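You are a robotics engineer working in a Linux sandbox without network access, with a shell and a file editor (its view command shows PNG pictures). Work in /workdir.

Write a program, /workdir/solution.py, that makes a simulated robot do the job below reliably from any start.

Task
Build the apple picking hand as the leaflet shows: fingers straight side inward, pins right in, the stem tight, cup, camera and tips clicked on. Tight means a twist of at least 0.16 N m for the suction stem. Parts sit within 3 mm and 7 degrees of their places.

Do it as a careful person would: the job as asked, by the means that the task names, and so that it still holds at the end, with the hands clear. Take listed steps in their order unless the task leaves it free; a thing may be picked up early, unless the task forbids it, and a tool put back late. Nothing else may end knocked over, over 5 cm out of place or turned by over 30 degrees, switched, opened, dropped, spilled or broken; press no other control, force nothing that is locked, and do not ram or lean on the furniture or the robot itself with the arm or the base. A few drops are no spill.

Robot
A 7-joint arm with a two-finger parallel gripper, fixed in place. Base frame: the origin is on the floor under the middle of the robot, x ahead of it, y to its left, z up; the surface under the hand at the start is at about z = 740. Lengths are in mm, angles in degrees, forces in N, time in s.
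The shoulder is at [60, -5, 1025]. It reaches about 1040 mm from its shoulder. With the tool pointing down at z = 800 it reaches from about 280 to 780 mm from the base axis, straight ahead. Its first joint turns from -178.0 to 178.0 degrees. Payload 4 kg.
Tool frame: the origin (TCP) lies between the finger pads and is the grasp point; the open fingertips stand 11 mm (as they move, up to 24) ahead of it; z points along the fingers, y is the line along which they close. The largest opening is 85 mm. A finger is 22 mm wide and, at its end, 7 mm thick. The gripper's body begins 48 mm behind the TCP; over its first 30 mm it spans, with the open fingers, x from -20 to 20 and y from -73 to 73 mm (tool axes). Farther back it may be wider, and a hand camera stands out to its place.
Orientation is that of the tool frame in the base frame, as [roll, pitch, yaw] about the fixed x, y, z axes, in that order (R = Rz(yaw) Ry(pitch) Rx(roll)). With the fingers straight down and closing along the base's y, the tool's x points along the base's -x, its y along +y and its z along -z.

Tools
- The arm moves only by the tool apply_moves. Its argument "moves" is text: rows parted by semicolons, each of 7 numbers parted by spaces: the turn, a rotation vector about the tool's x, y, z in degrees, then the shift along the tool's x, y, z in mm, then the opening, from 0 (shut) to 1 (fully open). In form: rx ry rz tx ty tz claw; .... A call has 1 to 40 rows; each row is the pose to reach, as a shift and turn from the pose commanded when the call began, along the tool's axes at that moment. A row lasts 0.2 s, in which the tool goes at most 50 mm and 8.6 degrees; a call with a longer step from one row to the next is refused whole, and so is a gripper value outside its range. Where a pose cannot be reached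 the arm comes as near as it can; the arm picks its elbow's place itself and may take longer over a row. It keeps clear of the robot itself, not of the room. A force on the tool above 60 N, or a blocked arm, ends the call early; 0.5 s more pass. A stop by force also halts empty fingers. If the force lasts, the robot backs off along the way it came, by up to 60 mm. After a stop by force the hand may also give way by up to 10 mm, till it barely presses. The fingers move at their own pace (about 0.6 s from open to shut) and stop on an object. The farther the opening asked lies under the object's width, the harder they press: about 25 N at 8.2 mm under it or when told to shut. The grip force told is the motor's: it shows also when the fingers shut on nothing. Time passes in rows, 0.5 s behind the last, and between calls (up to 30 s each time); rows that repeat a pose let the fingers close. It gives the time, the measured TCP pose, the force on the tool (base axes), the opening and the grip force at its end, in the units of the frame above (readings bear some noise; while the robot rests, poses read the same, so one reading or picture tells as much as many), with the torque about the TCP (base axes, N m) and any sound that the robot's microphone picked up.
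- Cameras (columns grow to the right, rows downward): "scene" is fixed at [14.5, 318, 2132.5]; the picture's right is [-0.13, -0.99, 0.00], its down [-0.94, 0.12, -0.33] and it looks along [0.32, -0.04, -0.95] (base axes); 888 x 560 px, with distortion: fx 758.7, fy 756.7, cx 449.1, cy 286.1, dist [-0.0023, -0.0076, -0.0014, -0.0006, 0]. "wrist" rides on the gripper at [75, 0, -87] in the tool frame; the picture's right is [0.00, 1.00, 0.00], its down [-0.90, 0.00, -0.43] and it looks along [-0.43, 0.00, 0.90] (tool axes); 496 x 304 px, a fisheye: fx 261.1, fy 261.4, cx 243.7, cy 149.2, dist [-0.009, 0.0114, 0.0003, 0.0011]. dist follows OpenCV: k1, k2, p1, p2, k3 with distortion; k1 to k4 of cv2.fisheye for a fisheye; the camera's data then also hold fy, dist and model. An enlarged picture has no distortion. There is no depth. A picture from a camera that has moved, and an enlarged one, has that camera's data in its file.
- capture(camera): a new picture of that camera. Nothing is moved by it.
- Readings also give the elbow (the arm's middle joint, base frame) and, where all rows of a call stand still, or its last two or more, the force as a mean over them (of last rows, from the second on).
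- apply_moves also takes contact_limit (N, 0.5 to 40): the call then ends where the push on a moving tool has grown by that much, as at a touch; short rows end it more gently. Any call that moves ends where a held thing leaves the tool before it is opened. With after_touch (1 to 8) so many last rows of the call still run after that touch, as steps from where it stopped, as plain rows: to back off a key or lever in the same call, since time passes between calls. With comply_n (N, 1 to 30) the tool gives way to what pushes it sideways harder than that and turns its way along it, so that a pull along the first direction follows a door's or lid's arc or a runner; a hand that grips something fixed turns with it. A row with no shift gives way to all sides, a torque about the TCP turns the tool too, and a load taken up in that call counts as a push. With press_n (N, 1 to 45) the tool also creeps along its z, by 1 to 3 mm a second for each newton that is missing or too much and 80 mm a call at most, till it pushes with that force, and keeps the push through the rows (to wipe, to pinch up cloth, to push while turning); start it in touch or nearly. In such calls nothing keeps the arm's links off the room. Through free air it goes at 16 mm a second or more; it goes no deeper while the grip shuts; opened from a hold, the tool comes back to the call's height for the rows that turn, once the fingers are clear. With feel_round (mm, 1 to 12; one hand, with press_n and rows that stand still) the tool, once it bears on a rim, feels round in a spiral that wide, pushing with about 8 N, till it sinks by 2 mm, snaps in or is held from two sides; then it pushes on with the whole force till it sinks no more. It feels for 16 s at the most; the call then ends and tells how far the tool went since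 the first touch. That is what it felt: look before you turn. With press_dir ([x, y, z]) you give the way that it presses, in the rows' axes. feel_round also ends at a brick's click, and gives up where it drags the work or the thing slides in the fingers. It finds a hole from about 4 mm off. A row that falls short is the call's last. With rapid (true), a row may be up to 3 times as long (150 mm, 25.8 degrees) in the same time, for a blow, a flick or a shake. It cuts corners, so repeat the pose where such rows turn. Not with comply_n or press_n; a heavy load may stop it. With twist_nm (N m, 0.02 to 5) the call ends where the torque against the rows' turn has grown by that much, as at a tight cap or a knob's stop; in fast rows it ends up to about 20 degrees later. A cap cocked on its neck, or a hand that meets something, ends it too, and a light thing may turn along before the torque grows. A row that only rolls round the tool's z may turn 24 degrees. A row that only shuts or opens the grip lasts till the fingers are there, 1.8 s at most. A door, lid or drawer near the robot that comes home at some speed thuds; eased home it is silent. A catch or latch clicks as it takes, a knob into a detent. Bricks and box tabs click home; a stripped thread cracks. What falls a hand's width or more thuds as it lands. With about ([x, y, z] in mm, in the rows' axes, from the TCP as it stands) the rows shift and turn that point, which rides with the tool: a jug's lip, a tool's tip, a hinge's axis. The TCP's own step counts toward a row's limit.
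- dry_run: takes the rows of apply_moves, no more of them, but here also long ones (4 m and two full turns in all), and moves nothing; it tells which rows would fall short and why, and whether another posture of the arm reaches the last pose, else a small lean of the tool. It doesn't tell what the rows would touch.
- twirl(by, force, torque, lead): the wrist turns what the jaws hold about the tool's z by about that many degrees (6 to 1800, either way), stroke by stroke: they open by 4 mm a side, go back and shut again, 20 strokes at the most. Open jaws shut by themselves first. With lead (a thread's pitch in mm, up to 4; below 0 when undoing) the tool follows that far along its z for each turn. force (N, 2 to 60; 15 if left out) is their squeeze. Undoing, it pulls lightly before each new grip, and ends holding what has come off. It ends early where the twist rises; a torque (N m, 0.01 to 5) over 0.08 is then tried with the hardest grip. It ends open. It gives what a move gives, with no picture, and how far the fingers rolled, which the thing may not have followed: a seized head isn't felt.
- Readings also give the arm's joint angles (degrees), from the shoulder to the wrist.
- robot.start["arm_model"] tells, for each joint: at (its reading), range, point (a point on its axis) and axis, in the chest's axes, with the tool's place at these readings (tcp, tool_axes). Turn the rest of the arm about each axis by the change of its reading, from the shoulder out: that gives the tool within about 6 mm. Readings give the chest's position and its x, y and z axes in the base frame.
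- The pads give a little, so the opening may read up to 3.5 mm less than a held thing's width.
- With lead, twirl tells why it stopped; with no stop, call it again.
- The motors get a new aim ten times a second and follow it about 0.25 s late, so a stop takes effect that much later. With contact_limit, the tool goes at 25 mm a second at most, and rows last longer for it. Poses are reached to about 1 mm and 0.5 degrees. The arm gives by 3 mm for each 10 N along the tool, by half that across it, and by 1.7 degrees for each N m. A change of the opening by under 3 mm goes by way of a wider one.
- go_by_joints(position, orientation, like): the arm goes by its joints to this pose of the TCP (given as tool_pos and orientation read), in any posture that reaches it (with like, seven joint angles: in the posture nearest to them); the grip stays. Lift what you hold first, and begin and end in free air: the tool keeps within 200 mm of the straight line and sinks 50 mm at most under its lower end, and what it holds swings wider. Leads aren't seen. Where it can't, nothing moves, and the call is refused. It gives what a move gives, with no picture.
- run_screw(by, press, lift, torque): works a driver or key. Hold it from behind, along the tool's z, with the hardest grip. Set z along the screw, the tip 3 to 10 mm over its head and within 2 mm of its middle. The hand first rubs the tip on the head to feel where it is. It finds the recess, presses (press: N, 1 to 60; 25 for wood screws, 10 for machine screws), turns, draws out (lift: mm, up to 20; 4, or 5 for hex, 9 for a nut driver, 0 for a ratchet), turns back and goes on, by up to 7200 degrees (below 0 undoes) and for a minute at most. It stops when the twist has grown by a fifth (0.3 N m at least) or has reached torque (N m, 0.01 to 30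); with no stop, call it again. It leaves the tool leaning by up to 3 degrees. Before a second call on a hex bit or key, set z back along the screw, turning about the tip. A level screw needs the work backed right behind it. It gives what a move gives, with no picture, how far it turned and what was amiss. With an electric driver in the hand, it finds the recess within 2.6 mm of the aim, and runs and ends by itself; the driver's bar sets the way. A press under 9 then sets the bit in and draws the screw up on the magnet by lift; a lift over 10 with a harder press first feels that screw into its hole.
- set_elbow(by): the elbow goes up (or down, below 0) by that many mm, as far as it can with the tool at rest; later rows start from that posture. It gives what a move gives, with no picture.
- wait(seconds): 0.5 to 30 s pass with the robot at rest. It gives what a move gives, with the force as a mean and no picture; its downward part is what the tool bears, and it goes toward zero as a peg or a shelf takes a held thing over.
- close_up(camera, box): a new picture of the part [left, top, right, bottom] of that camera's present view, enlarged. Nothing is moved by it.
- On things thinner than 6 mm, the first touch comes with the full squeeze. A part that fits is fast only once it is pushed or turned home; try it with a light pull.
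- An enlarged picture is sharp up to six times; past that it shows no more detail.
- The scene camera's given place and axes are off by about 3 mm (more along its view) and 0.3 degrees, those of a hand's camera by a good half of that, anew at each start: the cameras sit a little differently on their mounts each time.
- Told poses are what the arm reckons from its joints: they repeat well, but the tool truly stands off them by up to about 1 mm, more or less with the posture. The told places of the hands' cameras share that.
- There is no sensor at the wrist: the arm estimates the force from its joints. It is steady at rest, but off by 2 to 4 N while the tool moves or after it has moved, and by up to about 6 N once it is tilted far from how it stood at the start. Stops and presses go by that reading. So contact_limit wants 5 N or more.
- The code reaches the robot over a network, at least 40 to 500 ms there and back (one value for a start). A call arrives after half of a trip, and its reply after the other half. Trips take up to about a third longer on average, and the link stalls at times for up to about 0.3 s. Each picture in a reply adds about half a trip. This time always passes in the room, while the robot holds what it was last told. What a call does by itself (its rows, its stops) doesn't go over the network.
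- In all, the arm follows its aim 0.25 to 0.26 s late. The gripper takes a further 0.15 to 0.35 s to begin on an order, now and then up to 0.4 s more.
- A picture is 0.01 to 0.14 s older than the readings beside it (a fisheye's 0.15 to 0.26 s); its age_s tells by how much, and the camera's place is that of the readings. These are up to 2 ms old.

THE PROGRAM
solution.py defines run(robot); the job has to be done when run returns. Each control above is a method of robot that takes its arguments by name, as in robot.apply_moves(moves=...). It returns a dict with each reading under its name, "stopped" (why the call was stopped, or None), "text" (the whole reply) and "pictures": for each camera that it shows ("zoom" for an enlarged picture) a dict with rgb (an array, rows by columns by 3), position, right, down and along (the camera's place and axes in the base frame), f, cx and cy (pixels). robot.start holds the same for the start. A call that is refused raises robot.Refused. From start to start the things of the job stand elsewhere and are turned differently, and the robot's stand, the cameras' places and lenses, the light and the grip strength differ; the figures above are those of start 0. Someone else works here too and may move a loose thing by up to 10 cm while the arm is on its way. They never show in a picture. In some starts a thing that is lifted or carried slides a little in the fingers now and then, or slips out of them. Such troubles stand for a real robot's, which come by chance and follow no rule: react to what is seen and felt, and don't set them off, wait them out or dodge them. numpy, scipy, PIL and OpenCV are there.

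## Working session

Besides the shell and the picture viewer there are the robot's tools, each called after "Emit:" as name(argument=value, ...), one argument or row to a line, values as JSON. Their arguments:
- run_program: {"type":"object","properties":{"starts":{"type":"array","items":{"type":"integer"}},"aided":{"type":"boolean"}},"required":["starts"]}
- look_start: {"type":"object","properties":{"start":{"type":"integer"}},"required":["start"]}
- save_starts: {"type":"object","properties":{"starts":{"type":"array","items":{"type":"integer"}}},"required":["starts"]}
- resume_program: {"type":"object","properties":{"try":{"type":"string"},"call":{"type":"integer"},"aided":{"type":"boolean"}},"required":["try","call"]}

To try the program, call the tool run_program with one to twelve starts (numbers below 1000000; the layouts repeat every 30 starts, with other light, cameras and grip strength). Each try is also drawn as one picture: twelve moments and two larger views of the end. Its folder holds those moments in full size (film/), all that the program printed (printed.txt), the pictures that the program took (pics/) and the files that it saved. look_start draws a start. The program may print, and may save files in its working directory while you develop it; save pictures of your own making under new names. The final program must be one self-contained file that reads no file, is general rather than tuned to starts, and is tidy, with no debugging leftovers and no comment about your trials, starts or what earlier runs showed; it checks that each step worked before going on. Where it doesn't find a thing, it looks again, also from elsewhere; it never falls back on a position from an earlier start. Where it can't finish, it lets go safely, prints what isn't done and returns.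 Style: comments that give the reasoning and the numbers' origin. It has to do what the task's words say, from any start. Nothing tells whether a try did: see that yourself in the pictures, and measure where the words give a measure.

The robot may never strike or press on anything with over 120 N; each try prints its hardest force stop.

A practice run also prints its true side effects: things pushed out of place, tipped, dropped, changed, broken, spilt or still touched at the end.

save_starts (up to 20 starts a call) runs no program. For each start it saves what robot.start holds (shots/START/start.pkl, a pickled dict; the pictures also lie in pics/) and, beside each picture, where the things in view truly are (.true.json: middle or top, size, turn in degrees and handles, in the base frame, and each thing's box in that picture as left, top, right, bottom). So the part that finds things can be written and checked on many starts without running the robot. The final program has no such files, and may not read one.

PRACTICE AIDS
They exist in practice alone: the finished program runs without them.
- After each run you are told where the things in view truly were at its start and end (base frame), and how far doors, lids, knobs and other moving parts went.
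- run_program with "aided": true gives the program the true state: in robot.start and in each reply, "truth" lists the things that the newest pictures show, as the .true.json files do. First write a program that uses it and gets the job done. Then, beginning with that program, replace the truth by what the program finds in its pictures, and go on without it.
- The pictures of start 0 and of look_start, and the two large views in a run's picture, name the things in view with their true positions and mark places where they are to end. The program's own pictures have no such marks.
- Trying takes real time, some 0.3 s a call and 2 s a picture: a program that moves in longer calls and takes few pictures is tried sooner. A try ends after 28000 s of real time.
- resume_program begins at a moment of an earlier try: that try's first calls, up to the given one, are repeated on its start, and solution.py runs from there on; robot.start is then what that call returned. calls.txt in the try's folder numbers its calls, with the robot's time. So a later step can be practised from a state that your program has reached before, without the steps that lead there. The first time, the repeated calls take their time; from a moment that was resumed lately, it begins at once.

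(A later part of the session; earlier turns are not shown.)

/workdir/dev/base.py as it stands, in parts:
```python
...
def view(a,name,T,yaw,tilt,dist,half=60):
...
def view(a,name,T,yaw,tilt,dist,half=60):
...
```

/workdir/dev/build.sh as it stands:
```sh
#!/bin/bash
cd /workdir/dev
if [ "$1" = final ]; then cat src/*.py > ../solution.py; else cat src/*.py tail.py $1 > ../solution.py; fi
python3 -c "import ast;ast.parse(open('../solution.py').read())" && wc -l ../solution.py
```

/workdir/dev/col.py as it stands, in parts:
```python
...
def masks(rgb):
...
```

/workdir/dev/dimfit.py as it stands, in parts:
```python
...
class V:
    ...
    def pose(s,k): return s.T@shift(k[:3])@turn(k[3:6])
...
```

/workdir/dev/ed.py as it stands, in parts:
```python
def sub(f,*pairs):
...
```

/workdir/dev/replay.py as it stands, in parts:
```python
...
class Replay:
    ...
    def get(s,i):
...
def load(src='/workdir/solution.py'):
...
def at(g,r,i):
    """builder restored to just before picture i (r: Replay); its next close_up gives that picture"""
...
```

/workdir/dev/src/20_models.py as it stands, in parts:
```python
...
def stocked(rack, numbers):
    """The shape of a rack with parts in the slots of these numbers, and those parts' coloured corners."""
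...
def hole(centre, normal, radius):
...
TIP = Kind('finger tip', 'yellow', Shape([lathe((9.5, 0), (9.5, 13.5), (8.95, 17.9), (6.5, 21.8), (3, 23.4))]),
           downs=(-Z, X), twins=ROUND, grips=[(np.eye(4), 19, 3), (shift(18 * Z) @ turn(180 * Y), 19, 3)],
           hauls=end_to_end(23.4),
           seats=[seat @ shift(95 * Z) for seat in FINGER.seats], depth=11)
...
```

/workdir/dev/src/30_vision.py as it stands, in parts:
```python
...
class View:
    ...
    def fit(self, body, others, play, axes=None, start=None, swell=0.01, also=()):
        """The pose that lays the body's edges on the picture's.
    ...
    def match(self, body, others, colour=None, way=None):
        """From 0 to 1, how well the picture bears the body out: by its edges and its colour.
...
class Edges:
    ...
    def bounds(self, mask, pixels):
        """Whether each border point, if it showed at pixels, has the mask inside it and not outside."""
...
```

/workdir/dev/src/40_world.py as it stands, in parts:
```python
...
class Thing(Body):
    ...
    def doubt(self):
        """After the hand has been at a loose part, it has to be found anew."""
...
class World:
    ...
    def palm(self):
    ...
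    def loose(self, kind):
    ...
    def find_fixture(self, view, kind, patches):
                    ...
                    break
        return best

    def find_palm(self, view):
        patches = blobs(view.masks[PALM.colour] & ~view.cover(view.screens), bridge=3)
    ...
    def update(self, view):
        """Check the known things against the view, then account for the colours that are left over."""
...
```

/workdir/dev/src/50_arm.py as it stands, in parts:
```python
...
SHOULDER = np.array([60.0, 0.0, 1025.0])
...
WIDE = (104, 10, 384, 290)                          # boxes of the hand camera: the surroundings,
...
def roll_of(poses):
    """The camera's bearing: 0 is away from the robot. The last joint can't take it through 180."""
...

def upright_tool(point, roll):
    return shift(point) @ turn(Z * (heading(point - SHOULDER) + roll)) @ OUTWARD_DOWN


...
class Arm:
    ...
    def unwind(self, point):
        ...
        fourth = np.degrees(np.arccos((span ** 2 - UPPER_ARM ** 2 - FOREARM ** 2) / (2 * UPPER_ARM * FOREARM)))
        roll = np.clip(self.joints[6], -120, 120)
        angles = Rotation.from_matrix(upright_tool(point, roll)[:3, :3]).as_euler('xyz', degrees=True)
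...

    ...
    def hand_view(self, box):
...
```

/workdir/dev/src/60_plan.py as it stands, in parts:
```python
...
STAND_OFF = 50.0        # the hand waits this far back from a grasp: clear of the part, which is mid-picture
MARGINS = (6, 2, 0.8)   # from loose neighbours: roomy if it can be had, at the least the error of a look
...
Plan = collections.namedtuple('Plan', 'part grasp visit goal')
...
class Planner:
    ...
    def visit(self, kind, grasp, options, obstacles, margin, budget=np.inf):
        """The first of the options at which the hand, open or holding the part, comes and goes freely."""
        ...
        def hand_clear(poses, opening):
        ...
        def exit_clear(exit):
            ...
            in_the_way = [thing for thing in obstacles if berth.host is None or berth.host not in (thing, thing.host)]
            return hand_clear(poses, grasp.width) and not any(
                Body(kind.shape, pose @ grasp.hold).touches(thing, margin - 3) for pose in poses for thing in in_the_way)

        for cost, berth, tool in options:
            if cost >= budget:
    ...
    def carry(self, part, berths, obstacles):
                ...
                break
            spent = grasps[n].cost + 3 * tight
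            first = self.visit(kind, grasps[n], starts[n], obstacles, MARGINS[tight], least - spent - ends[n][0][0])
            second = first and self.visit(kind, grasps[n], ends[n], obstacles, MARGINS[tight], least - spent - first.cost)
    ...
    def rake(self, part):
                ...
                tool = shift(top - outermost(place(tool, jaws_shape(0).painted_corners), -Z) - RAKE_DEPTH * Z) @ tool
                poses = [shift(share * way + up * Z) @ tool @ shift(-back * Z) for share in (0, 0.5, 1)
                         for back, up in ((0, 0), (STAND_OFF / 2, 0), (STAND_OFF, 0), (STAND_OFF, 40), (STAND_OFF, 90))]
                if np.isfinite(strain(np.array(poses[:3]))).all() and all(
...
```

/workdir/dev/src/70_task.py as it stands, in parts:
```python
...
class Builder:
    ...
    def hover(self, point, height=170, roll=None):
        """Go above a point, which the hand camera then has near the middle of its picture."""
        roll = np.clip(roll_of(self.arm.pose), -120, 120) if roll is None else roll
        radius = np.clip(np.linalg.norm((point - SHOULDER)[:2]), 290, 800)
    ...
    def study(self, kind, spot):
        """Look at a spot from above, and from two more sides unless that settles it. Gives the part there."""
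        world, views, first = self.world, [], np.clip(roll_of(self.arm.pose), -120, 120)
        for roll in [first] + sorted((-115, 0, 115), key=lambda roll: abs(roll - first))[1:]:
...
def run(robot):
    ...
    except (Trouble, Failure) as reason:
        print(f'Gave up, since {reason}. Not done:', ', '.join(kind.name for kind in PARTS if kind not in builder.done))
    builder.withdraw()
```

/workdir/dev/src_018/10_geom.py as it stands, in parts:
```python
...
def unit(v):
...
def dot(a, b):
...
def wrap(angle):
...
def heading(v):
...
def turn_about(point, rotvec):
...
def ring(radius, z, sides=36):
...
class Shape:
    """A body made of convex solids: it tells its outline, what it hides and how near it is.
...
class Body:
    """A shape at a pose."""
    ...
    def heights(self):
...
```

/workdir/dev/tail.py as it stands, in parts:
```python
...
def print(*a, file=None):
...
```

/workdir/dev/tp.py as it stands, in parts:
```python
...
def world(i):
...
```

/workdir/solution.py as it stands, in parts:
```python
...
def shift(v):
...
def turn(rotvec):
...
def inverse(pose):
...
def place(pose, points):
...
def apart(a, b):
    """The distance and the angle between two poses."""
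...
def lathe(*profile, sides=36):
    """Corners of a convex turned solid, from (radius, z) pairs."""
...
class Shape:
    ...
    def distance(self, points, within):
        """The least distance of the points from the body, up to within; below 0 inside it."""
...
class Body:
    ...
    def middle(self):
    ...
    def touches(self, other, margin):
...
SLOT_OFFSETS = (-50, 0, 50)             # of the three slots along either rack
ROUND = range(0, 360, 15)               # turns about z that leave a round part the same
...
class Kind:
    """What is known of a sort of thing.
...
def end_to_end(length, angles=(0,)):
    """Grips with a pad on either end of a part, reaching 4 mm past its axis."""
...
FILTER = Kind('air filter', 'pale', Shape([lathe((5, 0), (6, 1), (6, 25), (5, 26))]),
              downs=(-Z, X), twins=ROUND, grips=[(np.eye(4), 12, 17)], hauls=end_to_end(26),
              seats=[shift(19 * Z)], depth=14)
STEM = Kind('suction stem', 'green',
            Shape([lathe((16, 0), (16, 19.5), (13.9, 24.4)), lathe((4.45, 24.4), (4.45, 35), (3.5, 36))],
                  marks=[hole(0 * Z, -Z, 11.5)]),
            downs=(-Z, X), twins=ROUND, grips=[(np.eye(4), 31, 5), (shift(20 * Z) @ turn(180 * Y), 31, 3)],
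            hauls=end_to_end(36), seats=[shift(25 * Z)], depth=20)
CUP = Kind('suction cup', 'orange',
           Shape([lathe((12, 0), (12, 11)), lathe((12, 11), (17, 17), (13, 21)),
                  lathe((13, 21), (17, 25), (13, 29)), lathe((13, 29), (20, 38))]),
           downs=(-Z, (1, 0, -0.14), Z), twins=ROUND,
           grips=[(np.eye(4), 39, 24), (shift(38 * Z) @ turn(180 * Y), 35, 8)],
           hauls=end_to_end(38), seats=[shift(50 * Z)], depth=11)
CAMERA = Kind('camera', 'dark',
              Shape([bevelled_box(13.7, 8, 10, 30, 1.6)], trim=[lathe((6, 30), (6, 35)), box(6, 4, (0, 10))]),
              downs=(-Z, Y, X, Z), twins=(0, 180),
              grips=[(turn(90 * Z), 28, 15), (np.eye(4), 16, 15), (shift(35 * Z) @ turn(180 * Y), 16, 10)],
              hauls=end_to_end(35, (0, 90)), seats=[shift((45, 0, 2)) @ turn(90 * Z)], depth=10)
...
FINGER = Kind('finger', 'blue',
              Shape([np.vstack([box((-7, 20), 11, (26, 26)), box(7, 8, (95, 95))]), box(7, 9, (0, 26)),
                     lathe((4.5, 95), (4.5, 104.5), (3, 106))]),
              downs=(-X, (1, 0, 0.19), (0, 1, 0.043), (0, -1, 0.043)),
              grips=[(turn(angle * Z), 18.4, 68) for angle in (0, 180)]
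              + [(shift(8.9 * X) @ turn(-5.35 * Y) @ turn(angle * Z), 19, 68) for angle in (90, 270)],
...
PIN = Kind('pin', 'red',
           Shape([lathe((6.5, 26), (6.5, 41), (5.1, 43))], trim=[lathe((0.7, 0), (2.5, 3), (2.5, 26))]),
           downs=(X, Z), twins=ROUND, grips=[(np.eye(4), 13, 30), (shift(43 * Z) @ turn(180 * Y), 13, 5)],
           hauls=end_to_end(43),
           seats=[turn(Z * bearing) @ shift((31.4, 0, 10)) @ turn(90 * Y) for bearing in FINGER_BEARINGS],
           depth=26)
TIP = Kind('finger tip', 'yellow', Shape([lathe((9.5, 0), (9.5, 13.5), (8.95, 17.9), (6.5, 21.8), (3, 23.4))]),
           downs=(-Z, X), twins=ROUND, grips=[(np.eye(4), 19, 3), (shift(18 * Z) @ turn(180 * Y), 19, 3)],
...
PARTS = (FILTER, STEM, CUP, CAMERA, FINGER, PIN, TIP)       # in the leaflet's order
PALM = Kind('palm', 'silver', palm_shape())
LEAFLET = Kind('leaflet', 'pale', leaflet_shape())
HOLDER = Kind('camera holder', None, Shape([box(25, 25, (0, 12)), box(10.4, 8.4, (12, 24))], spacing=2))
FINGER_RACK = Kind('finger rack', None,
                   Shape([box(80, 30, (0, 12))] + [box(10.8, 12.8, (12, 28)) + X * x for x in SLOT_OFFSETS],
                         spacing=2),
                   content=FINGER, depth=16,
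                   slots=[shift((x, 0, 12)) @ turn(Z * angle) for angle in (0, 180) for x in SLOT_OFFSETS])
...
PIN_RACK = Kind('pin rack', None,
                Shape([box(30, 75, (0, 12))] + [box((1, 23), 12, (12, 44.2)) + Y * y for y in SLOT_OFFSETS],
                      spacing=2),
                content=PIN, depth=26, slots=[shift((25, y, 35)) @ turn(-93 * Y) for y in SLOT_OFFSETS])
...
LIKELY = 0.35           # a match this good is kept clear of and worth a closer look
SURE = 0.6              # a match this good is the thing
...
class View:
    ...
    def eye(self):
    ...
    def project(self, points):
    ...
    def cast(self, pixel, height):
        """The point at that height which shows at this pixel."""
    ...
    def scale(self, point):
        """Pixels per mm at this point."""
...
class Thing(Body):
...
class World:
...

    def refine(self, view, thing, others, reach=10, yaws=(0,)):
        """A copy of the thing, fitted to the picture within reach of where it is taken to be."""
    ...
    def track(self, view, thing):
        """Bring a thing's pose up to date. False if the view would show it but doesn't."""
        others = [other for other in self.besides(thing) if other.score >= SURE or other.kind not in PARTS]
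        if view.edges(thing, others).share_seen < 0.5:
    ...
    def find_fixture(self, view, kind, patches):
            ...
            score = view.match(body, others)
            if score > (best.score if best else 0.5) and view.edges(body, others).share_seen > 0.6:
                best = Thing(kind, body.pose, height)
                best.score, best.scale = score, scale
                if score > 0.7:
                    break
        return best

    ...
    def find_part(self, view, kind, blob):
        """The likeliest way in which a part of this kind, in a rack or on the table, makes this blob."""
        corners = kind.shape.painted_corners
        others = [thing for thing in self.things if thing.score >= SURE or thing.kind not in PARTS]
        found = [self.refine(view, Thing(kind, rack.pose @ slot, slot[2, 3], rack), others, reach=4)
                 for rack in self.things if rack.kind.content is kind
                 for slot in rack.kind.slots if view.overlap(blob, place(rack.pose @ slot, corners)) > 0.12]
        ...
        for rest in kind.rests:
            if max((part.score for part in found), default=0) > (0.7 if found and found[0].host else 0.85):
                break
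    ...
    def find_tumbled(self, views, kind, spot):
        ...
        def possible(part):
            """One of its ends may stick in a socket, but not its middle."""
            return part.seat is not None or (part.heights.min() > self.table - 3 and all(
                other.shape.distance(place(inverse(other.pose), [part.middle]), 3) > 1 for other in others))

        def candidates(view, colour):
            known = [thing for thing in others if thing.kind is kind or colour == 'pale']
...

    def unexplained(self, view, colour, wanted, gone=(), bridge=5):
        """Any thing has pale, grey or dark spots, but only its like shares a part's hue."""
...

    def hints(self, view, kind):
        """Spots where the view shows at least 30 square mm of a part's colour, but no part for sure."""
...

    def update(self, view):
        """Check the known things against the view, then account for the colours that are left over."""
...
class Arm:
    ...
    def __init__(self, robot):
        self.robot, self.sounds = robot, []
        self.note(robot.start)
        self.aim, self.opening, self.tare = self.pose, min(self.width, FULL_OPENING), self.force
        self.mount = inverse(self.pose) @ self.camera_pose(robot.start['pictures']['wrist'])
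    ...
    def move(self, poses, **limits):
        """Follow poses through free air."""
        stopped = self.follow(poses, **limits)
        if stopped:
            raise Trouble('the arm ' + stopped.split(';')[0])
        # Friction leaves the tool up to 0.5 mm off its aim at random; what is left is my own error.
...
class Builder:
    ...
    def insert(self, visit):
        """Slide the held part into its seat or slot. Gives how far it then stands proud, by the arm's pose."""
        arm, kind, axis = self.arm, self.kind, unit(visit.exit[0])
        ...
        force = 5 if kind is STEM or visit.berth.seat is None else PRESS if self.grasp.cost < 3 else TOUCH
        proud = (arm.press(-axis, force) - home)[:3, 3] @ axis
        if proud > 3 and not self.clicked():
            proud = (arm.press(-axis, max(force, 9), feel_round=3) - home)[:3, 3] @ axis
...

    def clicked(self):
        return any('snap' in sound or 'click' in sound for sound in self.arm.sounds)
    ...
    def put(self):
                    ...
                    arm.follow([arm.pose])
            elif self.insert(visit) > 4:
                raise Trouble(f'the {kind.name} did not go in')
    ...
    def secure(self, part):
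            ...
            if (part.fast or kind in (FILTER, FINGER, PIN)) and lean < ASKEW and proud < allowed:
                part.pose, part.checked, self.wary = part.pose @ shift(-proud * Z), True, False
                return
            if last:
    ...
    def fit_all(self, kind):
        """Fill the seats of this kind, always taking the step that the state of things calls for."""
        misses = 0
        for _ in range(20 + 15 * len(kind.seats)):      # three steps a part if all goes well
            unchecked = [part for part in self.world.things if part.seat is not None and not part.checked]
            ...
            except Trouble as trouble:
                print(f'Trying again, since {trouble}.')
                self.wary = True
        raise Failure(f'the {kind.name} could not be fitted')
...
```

View /workdir/pics/m.png

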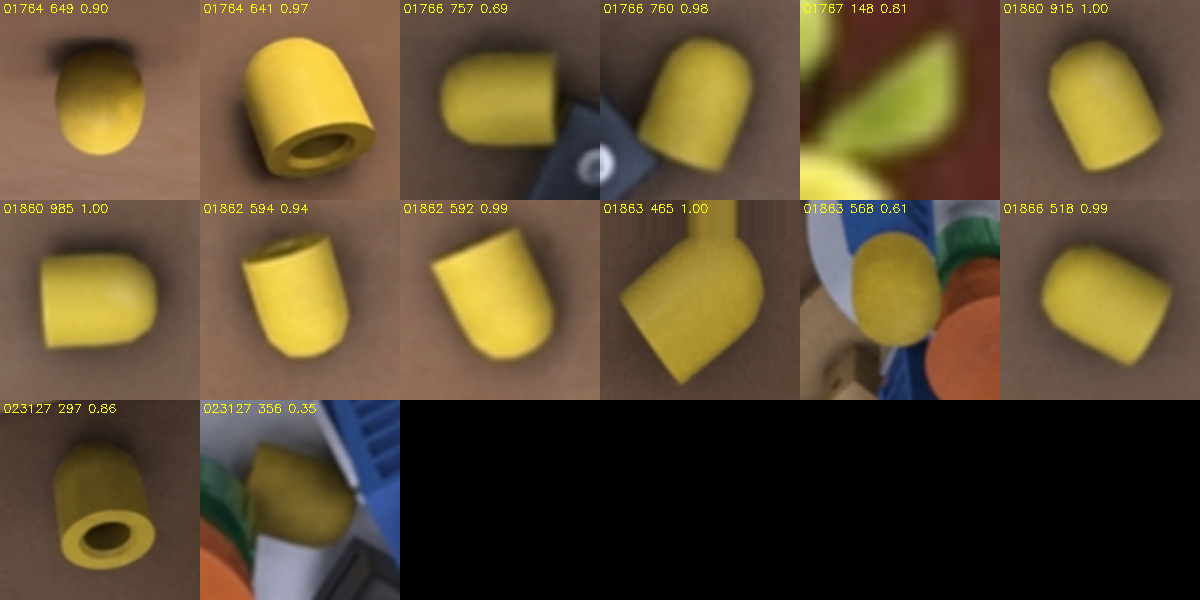

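```bash
cd /workdir/dev; cat > t18.py <<'E'
import sys,glob,re,numpy as np,cv2
from replay import *
g=load(); globals().update({k:v for k,v in g.items() if k not in('print','run') and not k.startswith('__')})
r=Replay('023_start127')
for ids in ((294,297,300),(316,320)):
    views=[]
    for i in ids:
        b=at(g,r,i); views.append(b.arm.hand_view(WIDE))
    b=at(g,r,ids[-1]); t=[t for t in b.world.loose(TIP) if not t.upright][0]
    for rad in (4.4,4.8,5.2,5.6,6.0):
        sh=Shape(TIP.shape.solids,marks=[hole(0*Z,-Z,rad)])
        best=[]
        for a in (0,15,30,45,60):
            p=turn_about(t.middle,a*np.cross(Z,t.pose[:3,2]))@t.pose
            for _ in range(3): p=views[0].fit(Body(sh,p),[],(3,3,3,15,15,15),also=views[1:])
            best.append((np.mean([v.match(Body(sh,p),[]) for v in views]).round(2),round(np.degrees(np.arcsin(p[2,2])),1),round(Body(sh,p).heights.min()-b.world.table,1)))
        print(ids,rad,max(best))
E
python3 t18.py; cat ed.py
```

```text
(294, 297, 300) 4.4 (np.float64(0.86), np.float64(-67.5), np.float64(0.1))
(294, 297, 300) 4.8 (np.float64(0.86), np.float64(-67.6), np.float64(0.2))
(294, 297, 300) 5.2 (np.float64(0.89), np.float64(-67.7), np.float64(0.3))
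(294, 297, 300) 5.6 (np.float64(0.91), np.float64(-67.5), np.float64(0.2))
(294, 297, 300) 6.0 (np.float64(0.91), np.float64(-67.1), np.float64(0.1))
(316, 320) 4.4 (np.float64(0.88), np.float64(-66.7), np.float64(-1.1))
(316, 320) 4.8 (np.float64(0.94), np.float64(-66.9), np.float64(-1.2))
(316, 320) 5.2 (np.float64(0.88), np.float64(-66.7), np.float64(-1.1))
(316, 320) 5.6 (np.float64(0.85), np.float64(-66.4), np.float64(-1.0))
(316, 320) 6.0 (np.float64(0.88), np.float64(-66.1), np.float64(-0.8))
def sub(f,*pairs):
    f='/workdir/dev/src/'+[x for x in __import__('os').listdir('/workdir/dev/src') if x.startswith(str(f))][0]; s=open(f).read()
    for p in pairs:
        if len(p)==2:
            assert s.count(p[0])==1,(s.count(p[0]),p[0]); s=s.replace(*p)
        else:
            assert s.count(p[0])==1,(s.count(p[0]),p[0]); a=s.index(p[0]); b=s.index(p[1],a) if p[1] else len(s); s=s[:a]+p[2]+s[b:]
    open(f,'w').write(s)
```

```bash
cd /workdir/dev; cp -r src src_023; python3 - <<'E'
from ed import sub
sub(20,("TIP = Kind('finger tip'","PARTS = ","""# A tip that falls may come to rest on any facet of its dome.
TIP = Kind('finger tip', 'yellow',
           Shape([lathe((9.5, 0), (9.5, 13.5), (8.95, 17.9), (6.5, 21.8), (3, 23.4))], marks=[hole(0 * Z, -Z, 4.8)]),
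           downs=(-Z, X, (1, 0, 2.3), Z, (1, 0, 0.63)), twins=ROUND,
           grips=[(np.eye(4), 19, 3), (shift(18 * Z) @ turn(180 * Y), 19, 3)],
           hauls=end_to_end(23.4), seats=[seat @ shift(95 * Z) for seat in FINGER.seats], depth=11)
"""))
sub(40,("""            if score > (best.score if best else 0.5) and view.edges(body, others).share_seen > 0.6:
                best = Thing(kind, body.pose, height)
                best.score, best.scale = score, scale
                if score > 0.7:
                    break
""","""            if (score > (best.score if best else 0.5) and view.edges(body, others).share_seen > 0.6
                    and (kind is PALM or not body.touches(self.palm, -3))):
                best = Thing(kind, body.pose, height)
                best.score, best.scale = score, scale
                if score > 0.7 and not kind.content:        # a rack that is one slot off does as well
                    break
"""),
("(0.7 if found and found[0].host else 0.85)","(0.7 if found and found[0].host else 0.95)"),
('''            """One of its ends may stick in a socket, but not its middle."""
''','''        def candidates''','''            """It must bear on something. One of its ends may stick in a socket, but not its middle."""
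            lowest = part.heights.min() - self.table
            borne = lowest < 4 or any(part.touches(other, 3) for other in others)
            sunk = lowest < -3 or any(other.shape.distance(place(inverse(other.pose), [part.middle]), 3) < 1
                                      for other in others)
            return part.seat is not None or (borne and not sunk)

'''),
('''    def update(self, view):''',None,'''    def add_parts(self, view, kind):
        """Parts that overlap in the picture make one blob, which gives them up one by one."""
        for _ in self.free_seats(kind):
            count = len(self.things)
            for blob in self.unexplained(view, kind.colour, kind)[:6]:
                part = self.find_part(view, kind, blob)
                if part is not None and part.score > LIKELY:
                    self.things.append(part)
            if len(self.things) == count:
                break

    def add_fixture(self, view, kind, lost):
        """Find a rack or the holder that is unknown or lost.

        A rack that is taken to stand too far along still matches fairly well. So it is also
        looked for anew whenever one of its sort of parts seems to lie outside it.
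        """
        old, content = self.one(kind), kind.content
        contested = old is not None and not lost
        if contested and not (content and old.view is view and self.patches(
                view, content.colour, [part for part in self.things if part.kind is content and part.host])):
            return
        if content:
            pitch = int(SLOT_OFFSETS[-1] * view.scale(view.cast(view.centre, self.table + 50)))
            patches = self.patches(view, content.colour, list(filter(None, map(self.seated, content.seats))), pitch)
        else:
            patches = self.unexplained(view, 'grey', kind, [old])
        found = self.find_fixture(view, kind, patches)
        if found and contested:
            others = [thing for thing in self.solid() if thing.kind not in (kind, content)]
            old_score, new_score = (self.refine(view, rack, others, reach=3).score for rack in (old, found))
            found = found if new_score > old_score + 0.04 and apart(old.pose, found.pose)[0] > 8 else None
        if found:
            # Whatever was taken to be in the old one, or where the new one stands, is found anew.
            self.things = [thing for thing in self.besides(old) if not (old and thing.host is old)
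                           and not (thing.kind in PARTS and thing.touches(found, -2))] + [found]

    def update(self, view):
        """Check the known things against the view, then account for the colours that are left over."""
        doubtful = [thing for thing in self.things if thing.kind in PARTS and thing.seat is None
                    and thing.score < SURE and view.frames(view.project(thing.middle))]
        self.things = [thing for thing in self.things if thing not in doubtful]
        gone = [thing for thing in self.things
                if thing.kind not in (PALM, LEAFLET) and thing.seat is None and not self.track(view, thing)]
        self.things = [thing for thing in self.things if thing not in gone or thing.kind not in PARTS]
        # A rack comes before the parts that it holds, and plain colours before the doubtful ones.
        for kind in (FINGER_RACK, PIN_RACK, FINGER, PIN, CUP, STEM, TIP, HOLDER, CAMERA, FILTER):
            if kind in PARTS:
                self.add_parts(view, kind)
            else:
                self.add_fixture(view, kind, self.one(kind) in gone)
'''),
('''    def unexplained(self, view, colour, wanted, gone=(), bridge=5):''','''    def hints''','''    def unexplained(self, view, colour, wanted, but=()):
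        """Any thing has pale, grey or dark spots, but only its like shares a part's hue."""
        known = [thing for thing in self.things
                 if thing not in but and (colour in ('pale', 'grey', 'dark') or thing.kind is wanted)]
        return self.patches(view, colour, known)

'''),
('''    def refine(self, view, thing, others, reach=10''','''    def solid(self):
        """The things that are surely there, and so may be counted on to hide others."""
        return [thing for thing in self.things if thing.score >= SURE or thing.kind not in PARTS]

    def refine(self, view, thing, others, reach=10'''),
("others = [other for other in self.besides(thing) if other.score >= SURE or other.kind not in PARTS]","others = [other for other in self.solid() if other is not thing]"),
("""        corners = kind.shape.painted_corners
        others = [thing for thing in self.things if thing.score >= SURE or thing.kind not in PARTS]
""","""        corners, others = kind.shape.painted_corners, self.solid()
"""),
("""        others = [thing for thing in self.things if thing.score >= SURE or thing.kind not in PARTS]

        def rated""","""        others = self.solid()

        def rated"""))
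sub(50,("""        self.robot, self.sounds = robot, []
""","""        self.robot, self.sounds = robot, []
        self.knocked = False        # whether the hand has met something that it didn't know of
"""),
('''        """Follow poses through free air."""
        stopped = self.follow(poses, **limits)
        if stopped:
''','''        """Follow poses through free air; after a knock, slowly and by feel."""
        stopped = self.follow(poses, **(limits or ({'contact_limit': 15} if self.knocked else {})))
        if stopped:
            self.knocked = self.knocked or (not limits and 'force' in stopped)
'''))
sub(70,('''        """Slide the held part into its seat or slot. Gives how far it then stands proud, by the arm's pose."""''',
'''        """Slide the held part into its seat or slot. True if it clicks, or is in by the arm's pose."""'''),
("""        proud = (arm.press(-axis, force) - home)[:3, 3] @ axis
""","""    def clicked""","""        off = (arm.press(-axis, force) - home)[:3, 3]
        if off @ axis > 3 and not self.clicked():
            off = (arm.press(-axis, max(force, 9), feel_round=3) - home)[:3, 3]
        # Feeling round, it may also sink down beside its seat.
        return self.clicked() or (off @ axis < 4 and np.linalg.norm(np.cross(off, axis)) < 6)

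"""),
("elif self.insert(visit) > 4:","elif not self.insert(visit):"),
("""                part.pose, part.checked, self.wary = part.pose @ shift(-proud * Z), True, False
""","""                part.pose, part.checked = part.pose @ shift(-proud * Z), True
                self.wary = self.arm.knocked = False
"""),
("""        misses = 0
        for _ in range(20""","""        misses, troubles = 0, collections.Counter()
        for _ in range(20"""),
("""                print(f'Trying again, since {trouble}.')
""","""                troubles[str(trouble)] += 1
                if troubles[str(trouble)] > 8:
                    raise Failure(trouble) from None
                print(f'Trying again, since {trouble}.')
"""))
E
./build.sh; cat tg.py | head -40; cat > t19.py <<'E'
"""replays world.update on recorded looks, and compares with the recorded outcome"""
import sys,glob,re,os,time,numpy as np,multiprocessing as mp
os.environ['OMP_NUM_THREADS']='1'
import replay as R
def one(run):
    os.makedirs('/tmp/rq/%d'%os.getpid(),exist_ok=True); os.chdir('/tmp/rq/%d'%os.getpid())
    g={}; exec(compile(open('/workdir/solution.py').read(),'s','exec'),g); r=R.Replay(run); out=[]; T=0
    for f in sorted(glob.glob(r.d+'/v*_look.jpg')):
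        i=int(re.search(r'v(\d+)_look',f)[1])
        if i>LIM: break
        nxt=[j for j in r.zoom if j>i]
        if not nxt: break
        b=R.at(g,r,i); del g['_B'][1:]
        if b.world.anchor is None and r.recs[i][1]['camera']=='wrist': continue
        if r.recs[i][1]['camera']=='wrist': v=b.arm.hand_view(g['WIDE'])
        else: v=b.arm.scene_view((0,0,1,1)); v.pose=g['shift'](b.scene_error)@v.pose
        t=time.time(); b.world.update(v); T+=time.time()-t
        old=r.recs[min(nxt)][3]['things']
        for th in b.world.things:
            if th.view is v or th.kind.content:
                if not any(o[0]==th.kind.name and np.linalg.norm((o[1]-th.pose)[:3,3])<(4 if b.world.anchor is not None else 25) and g['angle_between'](o[1][:3,2],th.pose[:3,2])<10 for o in old):
                    if r.recs[min(nxt)][3]['grasp'] and r.recs[min(nxt)][3]['kind']==th.kind.name: continue
                    out.append('%d %s %.2f %s z%.2f %s'%(i,th.kind.name,th.score,th.middle.round(),th.pose[2,2],bool(th.host)))
    return run,round(T),out
if __name__=='__main__':
    LIM=int(os.environ.get('LIM',400))
    for x in mp.Pool(2,maxtasksperchild=1).imap(one,sys.argv[1:]): print(*x,flush=True)
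E
LIM=195 python3 t19.py 023_start45;  LIM=322 python3 t19.py 023_start127
```

```text
2230 ../solution.py
"""offline check of the scene survey on saved starts"""
import sys,glob,os,pickle,time,json,numpy as np,cv2,multiprocessing as mp
def one(d):
    cv2.setNumThreads(1); g={}; exec(''.join(open(f).read() for f in sorted(glob.glob('/workdir/dev/src/*.py'))),g); n=int(d.split('/')[-1])
    class Rb:
        start=pickle.load(open(d+'/start.pkl','rb')); Refused=KeyError
        def close_up(camera,box):
            c=dict(Rb.start['pictures']['scene']); K=np.array([[c['f'],0,c['cx']],[0,c['fy'],c['cy']],[0,0,1]]); K2=K.copy(); K2[1,1]=c['f']
            K2[:2,2]-=box[:2]; K2[:2]*=888/(box[2]-box[0])
            c['rgb']=cv2.undistort(c['rgb'],K,np.array(c['dist']),None,K2); c['f'],c['cx'],c['cy']=K2[0,0],K2[0,2],K2[1,2]; return {'pictures':{'zoom':c}}
    b=g['Builder'](Rb); w=b.world; p=next(b.glimpses_of_palm())
    if not p: return n,'no palm'
    w.things=[p]; w.things.append(w.find_leaflet(b.scene_view(p.middle,900))); v=b.overlook()
    N=dict(zip(('picker finger','locking pin','air filter','finger tip','suction stem','suction cup','camera module','camera holder','pin holder','finger holder','leaflet'),[g[k] for k in 'FINGER PIN FILTER TIP STEM CUP CAMERA HOLDER PIN_RACK FINGER_RACK LEAFLET'.split()]))
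    s=''; used=[]
    for x in json.load(open(d+'/pics/000_scene.true.json'))['things']:
        if x['name'] not in N: continue
        c=[(np.linalg.norm(t.middle-x['centre']),k) for k,t in enumerate(w.things) if t.kind is N[x['name']]]
        if c and min(c)[0]<(30 if x['name']=='leaflet' else 20): used.append(w.things[min(c)[1]])
        else: s+=' MISS '+x['name']+('(arm)' if v.read(v.cover(v.screens,5),v.project(np.array(x['centre']))) else '')
    s+=''.join(' EXTRA %s %.2f'%(t.kind.name,t.score) for t in w.things if t not in used and t.kind in g['PARTS'])
    s+=''.join(' NO '+g[k].name for k in ('HOLDER','PIN_RACK','FINGER_RACK') if not w.one(g[k]))
    L=w.one(g['LEAFLET']); im=v.rgb.copy()
    for t in w.things: q=np.round(v.edges(t,w.besides(t),2000).pixels).astype(int); im[q[:,1],q[:,0]]=(0,255,0)
    cv2.imwrite('/tmp/rq/%d.png'%n,im[...,::-1])
    return n,'L%s %d %.2f'%((L.middle-p.middle)[:2].round().astype(int),g['heading'](L.pose[:3,0]),L.score)+s
if __name__=='__main__':
    os.system('rm -rf /tmp/rq; mkdir /tmp/rq')
    res=mp.Pool(2,maxtasksperchild=6).map(one,['/workdir/shots/'+a for a in sys.argv[1:]] or glob.glob('/workdir/shots/*'),chunksize=1)
    for l in sorted({r[0]%30 for r in res}): print(' | '.join('%d %s'%r for r in sorted(res) if r[0]%30==l))
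023_start45 14 ['5 pin rack 0.84 [571.  67. 762.] z1.00 False', '8 pin rack 0.87 [571.  67. 762.] z1.00 False', '8 pin 0.94 [578.  18. 774.] z-0.05 True', '171 pin rack 0.84 [576.  69. 761.] z1.00 False', '171 pin 0.89 [582.  19. 773.] z-0.05 True', '173 pin rack 0.76 [577.  67. 761.] z1.00 False', '173 pin 0.90 [583.  18. 773.] z-0.05 True', '176 pin rack 0.71 [577.  68. 761.] z1.00 False', '176 pin 0.95 [583.  18. 773.] z-0.05 True', '179 pin rack 0.74 [577.  68. 761.] z1.00 False', '179 pin 0.95 [583.  18. 773.] z-0.05 True', '182 pin rack 0.72 [576.  67. 761.] z1.00 False', '182 pin 0.96 [582.  17. 773.] z-0.05 True', '186 pin rack 0.68 [576.  68. 761.] z1.00 False', '188 pin rack 0.70 [576.  68. 761.] z1.00 False', '192 pin rack 0.71 [577.  68. 761.] z1.00 False', '192 pin 0.98 [583.  18. 773.] z-0.05 True']
023_start127 10 ['262 finger tip 1.00 [573. 150. 751.] z1.00 False', '272 finger tip 0.98 [695. 166. 751.] z-0.92 False', '294 finger tip 0.98 [695. 166. 751.] z-0.92 False']
```

```bash
cd /workdir/dev; python3 - <<'E'
from ed import sub
sub(70,("""        if berth.host is None:
            part.height -= part.heights.min() - self.world.table
        part.seat, part.score, part.fast = berth.seat, 1.0, berth.seat is not None and kind is not STEM and self.clicked()
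""","""        part.seat, part.score = berth.seat, 1.0
        part.fast = berth.seat is not None and kind is not STEM and self.clicked()
        if berth.host is None:      # once let go on the table, it may have tipped or rolled
            part.height -= part.heights.min() - self.world.table
            part.doubt()
"""))
E
./build.sh; timeout 560 python3 t19.py 023_start{16,74,131,134,180,152,185,47,79,106} 019_start{15,17,18,19,72,73,90,93,95,98} | cut -c1-600
```

```text
2232 ../solution.py
023_start16 20 []
023_start74 8 []
023_start131 15 []
023_start134 10 []
023_start180 10 []
023_start152 9 []
023_start185 9 []
023_start47 10 []
023_start79 8 []
023_start106 13 ['108 finger 0.90 [625. 221. 804.] z1.00 True']
019_start15 9 []
019_start17 13 ['5 pin rack 0.71 [626.   3. 762.] z1.00 False', '5 pin 0.90 [628.  53. 774.] z-0.05 True', '5 pin 0.91 [632.   3. 774.] z-0.05 True', '5 pin 0.90 [635. -46. 774.] z-0.05 True', '5 suction cup 0.91 [484. -67. 759.] z1.00 False', '5 suction stem 0.79 [554. -24. 758.] z1.00 False', '5 camera 0.92 [ 734. -133.  757.] z1.00 False', '5 air filter 0.91 [529.  77. 753.] z1.00 False']
019_start18 10 []
019_start19 9 ['5 finger tip 1.00 [643. 440. 752.] z1.00 False']
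019_start72 10 []
019_start73 10 ['5 pin rack 0.71 [695.  16. 762.] z1.00 False', '5 pin 0.89 [697.  66. 774.] z-0.05 True']
019_start90 9 []
019_start93 9 []
019_start95 11 []
019_start98 10 []
```

```bash
cd /workdir/dev; timeout 570 python3 tg.py | sed 's/L\[[^]]*\] -\?[0-9]* [0-9.]*//g' | cut -c1-400
```

```text
0  | 120  MISS camera module(arm) | 150  MISS picker finger(arm) MISS picker finger(arm) MISS picker finger MISS finger tip(arm) MISS finger tip(arm) MISS finger tip(arm) MISS finger holder(arm) NO finger rack | 180 
1  | 121  MISS air filter(arm) MISS suction stem(arm) MISS suction cup(arm) NO camera holder | 151  | 181 
2  | 122  MISS locking pin(arm) MISS camera holder(arm) NO camera holder | 152 no palm | 182  MISS camera holder(arm) NO camera holder
3  | 123  MISS locking pin MISS locking pin(arm) MISS locking pin(arm) MISS suction stem(arm) MISS suction cup(arm) MISS camera module(arm) MISS pin holder(arm) MISS camera holder(arm) EXTRA pin 0.76 NO camera holder NO pin rack | 153  | 183 
4  | 124  MISS camera holder(arm) NO camera holder | 154  | 184  EXTRA air filter 0.48
5  MISS finger tip(arm) | 125  | 155  MISS camera holder(arm) NO camera holder | 185  MISS finger tip
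6  | 126  | 156  MISS air filter(arm) MISS suction stem(arm) MISS suction cup(arm) MISS camera module(arm) MISS camera holder(arm) NO camera holder | 186 
7  | 127  MISS camera holder(arm) NO camera holder | 157  | 187  MISS camera module(arm) NO camera holder
8  | 128  | 158  | 188 
9  | 129  | 159  | 189  MISS locking pin(arm) MISS suction cup(arm) MISS camera holder(arm) NO camera holder
10  | 130  MISS suction cup(arm) MISS camera module(arm) MISS camera holder(arm) NO camera holder | 160 
11  MISS suction cup(arm) MISS camera holder(arm) NO camera holder | 131  MISS locking pin(arm) MISS camera holder(arm) NO camera holder | 161  EXTRA air filter 0.43
12  MISS suction stem MISS suction cup(arm) MISS camera module(arm) | 132  MISS suction stem(arm) MISS suction cup(arm) MISS camera module(arm) | 162 
13  MISS air filter | 133  MISS picker finger(arm) MISS picker finger(arm) MISS finger tip(arm) MISS finger tip(arm) MISS finger tip(arm) MISS finger holder(arm) | 163  MISS picker finger(arm) MISS finger tip(arm)
14  MISS camera holder(arm) EXTRA air filter 0.78 NO camera holder | 134  MISS camera holder(arm) NO camera holder | 164 
15  | 45  MISS camera module(arm) | 75  | 105 
16  MISS picker finger MISS finger tip | 46  | 76  | 106  | 136  MISS locking pin MISS locking pin(arm) MISS locking pin(arm) MISS suction stem(arm) MISS suction cup(arm) MISS pin holder(arm) NO camera holder NO pin rack | 166  MISS locking pin MISS locking pin(arm) MISS locking pin(arm) MISS air filter(arm) MISS suction stem(arm) MISS suction cup(arm) EXTRA pin 0.83 NO camera holder NO pin rack
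17  | 47  MISS locking pin MISS locking pin(arm) MISS locking pin(arm) MISS suction stem(arm) MISS suction cup(arm) MISS camera module(arm) MISS pin holder(arm) NO camera holder NO pin rack | 77  MISS finger tip(arm) | 107 
18  | 48  | 78  MISS finger tip(arm)
19  MISS finger tip(arm) MISS finger tip(arm) MISS finger tip(arm) | 49  | 79 
```

```bash
cd /workdir/dev; python3 - <<'E'
from ed import sub
sub(10,("import collections\n",'''"""Builds the apple picking hand in the leaflet's order: filter, stem, cup, camera, fingers, pins, tips.

The scene camera finds the kit, and the hand camera measures it by fitting the parts' shapes to
its pictures. Each part then goes through three steps: it is taken with a grasp that also suits
its seat; it is lined up by sight and pressed in by feel; and it is measured on its seat, and
pushed home or screwed tight. A part that has been moved or has fallen is looked for anew.
"""
import collections
'''))
E
cat src/*.py | awk 'length>118 {print NR": "length": "$0}'; cat src/*.py > /tmp/f.py; python3 -m pyflakes /tmp/f.py
```

```text
287: 125:     return [(shift(Z * length / 2) @ turn(Z * angle) @ turn(X * side), length, -4) for angle in angles for side in (90, -90)]
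565: 121:             rows = [(*edges.gaps(reach), edges.slopes(axes), edges.painted) for edges in seen if len(edges.points) >= 12]
590: 122:             weights = edges.border * dot(edges.normals, unit(self.project(edges.points + way) - edges.pixels)) ** 2 + 1e-3
594: 124:         return np.sqrt(support * np.average(edges.bounds(self.masks[colour], edges.pixels), weights=weights * edges.border))
806: 120:         if (closer and not thing.tumbled) or (found.score >= SURE and (closer or apart(found.pose, thing.pose)[0] > 5)):
839: 122:             looks = [stocked(kind, numbers) for count in (3, 2, 1) for numbers in itertools.combinations(range(3), count)]
1419: 121:                 Body(kind.shape, pose @ grasp.hold).touches(thing, margin - 3) for pose in poses for thing in in_the_way)
1447: 122:             second = first and self.visit(kind, grasps[n], ends[n], obstacles, MARGINS[tight], least - spent - first.cost)
1494: 124:         for way in sorted(ring(30, 0, sides=24), key=lambda way: -np.linalg.norm((taken - top - way)[:, :2], axis=1).min()):
1502: 120:                          for back, up in ((0, 0), (STAND_OFF / 2, 0), (STAND_OFF, 0), (STAND_OFF, 40), (STAND_OFF, 90))]
1721: 128:                 self.hover(point, 220, np.clip(wrap(heading(point - world.palm.middle) - heading(point - SHOULDER)), -120, 120))
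1739: 121:             parts = [part for part in self.world.things if part.kind is kind and part.score >= SURE and not part.checked]
1960: 124:         tools = [here] + [tool for tool in tools if self.planner.clear(hand_bodies(tool, self.arm.width), world.things, 10)]
1990: 126:             scores = [np.mean([view.match(Body(kind.shape, pose), others, hue) for hue in (None, kind.hue)]) for pose in fits]
2123: 120:         print(f'Gave up, since {reason}. Not done:', ', '.join(kind.name for kind in PARTS if kind not in builder.done))
python3.13: No module named pyflakes
```

```bash
cd /workdir/dev; python3 - <<'E'
from ed import sub
sub(20,("turn(X * side), length, -4) for angle in angles for side in (90, -90)]","turn(X * side), length, -4)\n            for angle in angles for side in (90, -90)]"))
sub(30,("edges.painted) for edges in seen if len(edges.points) >= 12]","edges.painted)\n                    for edges in seen if len(edges.points) >= 12]"),
("            weights = edges.border * dot(edges.normals, unit(self.project(edges.points + way) - edges.pixels)) ** 2 + 1e-3\n",
"""            across = dot(edges.normals, unit(self.project(edges.points + way) - edges.pixels))
            weights = edges.border * across ** 2 + 1e-3
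"""),
("        return np.sqrt(support * np.average(edges.bounds(self.masks[colour], edges.pixels), weights=weights * edges.border))\n",
"""        coloured = np.average(edges.bounds(self.masks[colour], edges.pixels), weights=weights * edges.border)
        return np.sqrt(support * coloured)
"""))
sub(40,("        if (closer and not thing.tumbled) or (found.score >= SURE and (closer or apart(found.pose, thing.pose)[0] > 5)):\n",
"""        moved = apart(found.pose, thing.pose)[0] > 5
        if (closer and not thing.tumbled) or (found.score >= SURE and (closer or moved)):
"""),
("[stocked(kind, numbers) for count in (3, 2, 1) for","[stocked(kind, numbers)\n                     for count in (3, 2, 1) for"))
sub(50,("def upright_tool(point, roll):",'''def easy_roll(roll):
    """The nearest roll that leaves the last joint a third of its range to spare."""
    return np.clip(wrap(roll), -120, 120)


def upright_tool(point, roll):'''),("np.clip(self.joints[6], -120, 120)","easy_roll(self.joints[6])"))
sub(60,("""            return hand_clear(poses, grasp.width) and not any(
                Body(kind.shape, pose @ grasp.hold).touches(thing, margin - 3) for pose in poses for thing in in_the_way)
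""","""            return hand_clear(poses, grasp.width) and not any(
                Body(kind.shape, pose @ grasp.hold).touches(thing, margin - 3)
                for pose in poses for thing in in_the_way)
"""),
("""            spent = grasps[n].cost + 3 * tight
""","""        return best

    def plan""","""            grasp, margin, spent = grasps[n], MARGINS[tight], grasps[n].cost + 3 * tight
            first = self.visit(kind, grasp, starts[n], obstacles, margin, least - spent - ends[n][0][0])
            second = first and self.visit(kind, grasp, ends[n], obstacles, margin, least - spent - first.cost)
            if second:
                best, least = Plan(part, grasp, first, second.berth), spent + first.cost + second.cost
"""),
("        for way in sorted(ring(30, 0, sides=24), key=lambda way: -np.linalg.norm((taken - top - way)[:, :2], axis=1).min()):\n",
"""        ways = ring(30, 0, sides=24)
        for way in sorted(ways, key=lambda way: -np.linalg.norm((taken - top - way)[:, :2], axis=1).min()):
"""),
("""@ tool @ shift(-back * Z) for share in (0, 0.5, 1)
                         for back, up in ((0, 0), (STAND_OFF / 2, 0), (STAND_OFF, 0), (STAND_OFF, 40), (STAND_OFF, 90))]""",
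"""@ tool @ shift(-back * STAND_OFF * Z)
                         for share in (0, 0.5, 1) for back, up in ((0, 0), (0.5, 0), (1, 0), (1, 40), (1, 90))]"""))
sub(70,("np.clip(wrap(heading(point - world.palm.middle) - heading(point - SHOULDER)), -120, 120)","easy_roll(heading(point - world.palm.middle) - heading(point - SHOULDER))"),
("roll = np.clip(roll_of(self.arm.pose), -120, 120) if","roll = easy_roll(roll_of(self.arm.pose)) if"),
("[], np.clip(roll_of(self.arm.pose), -120, 120)","[], easy_roll(roll_of(self.arm.pose))"),
("            parts = [part for part in self.world.things if part.kind is kind and part.score","            parts = [part for part in self.world.things\n                     if part.kind is kind and part.score"),
("tools = [here] + [tool for tool in tools if self","tools = [here] + [tool for tool in tools\n                          if self"),
("for hue in (None, kind.hue)]) for pose in fits]","for hue in (None, kind.hue)])\n                      for pose in fits]"),
("""        print(f'Gave up, since {reason}. Not done:', ', '.join(kind.name for kind in PARTS if kind not in builder.done))
""","""        left = ', '.join(kind.name for kind in PARTS if kind not in builder.done)
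        print(f'Gave up, since {reason}. Not done: {left}.')
"""))
E
./build.sh; python3 - <<'E'
import pickle
s=pickle.load(open('/workdir/shots/45/start.pkl','rb'));print([j['range'] for j in s['arm_model']['joints']] if 'joints' in s['arm_model'] else s['arm_model'].keys())
E
```

```text
2256 ../solution.py
dict_keys(['at', 'range', 'point', 'axis', 'slides', 'tcp', 'tool_axes'])
```

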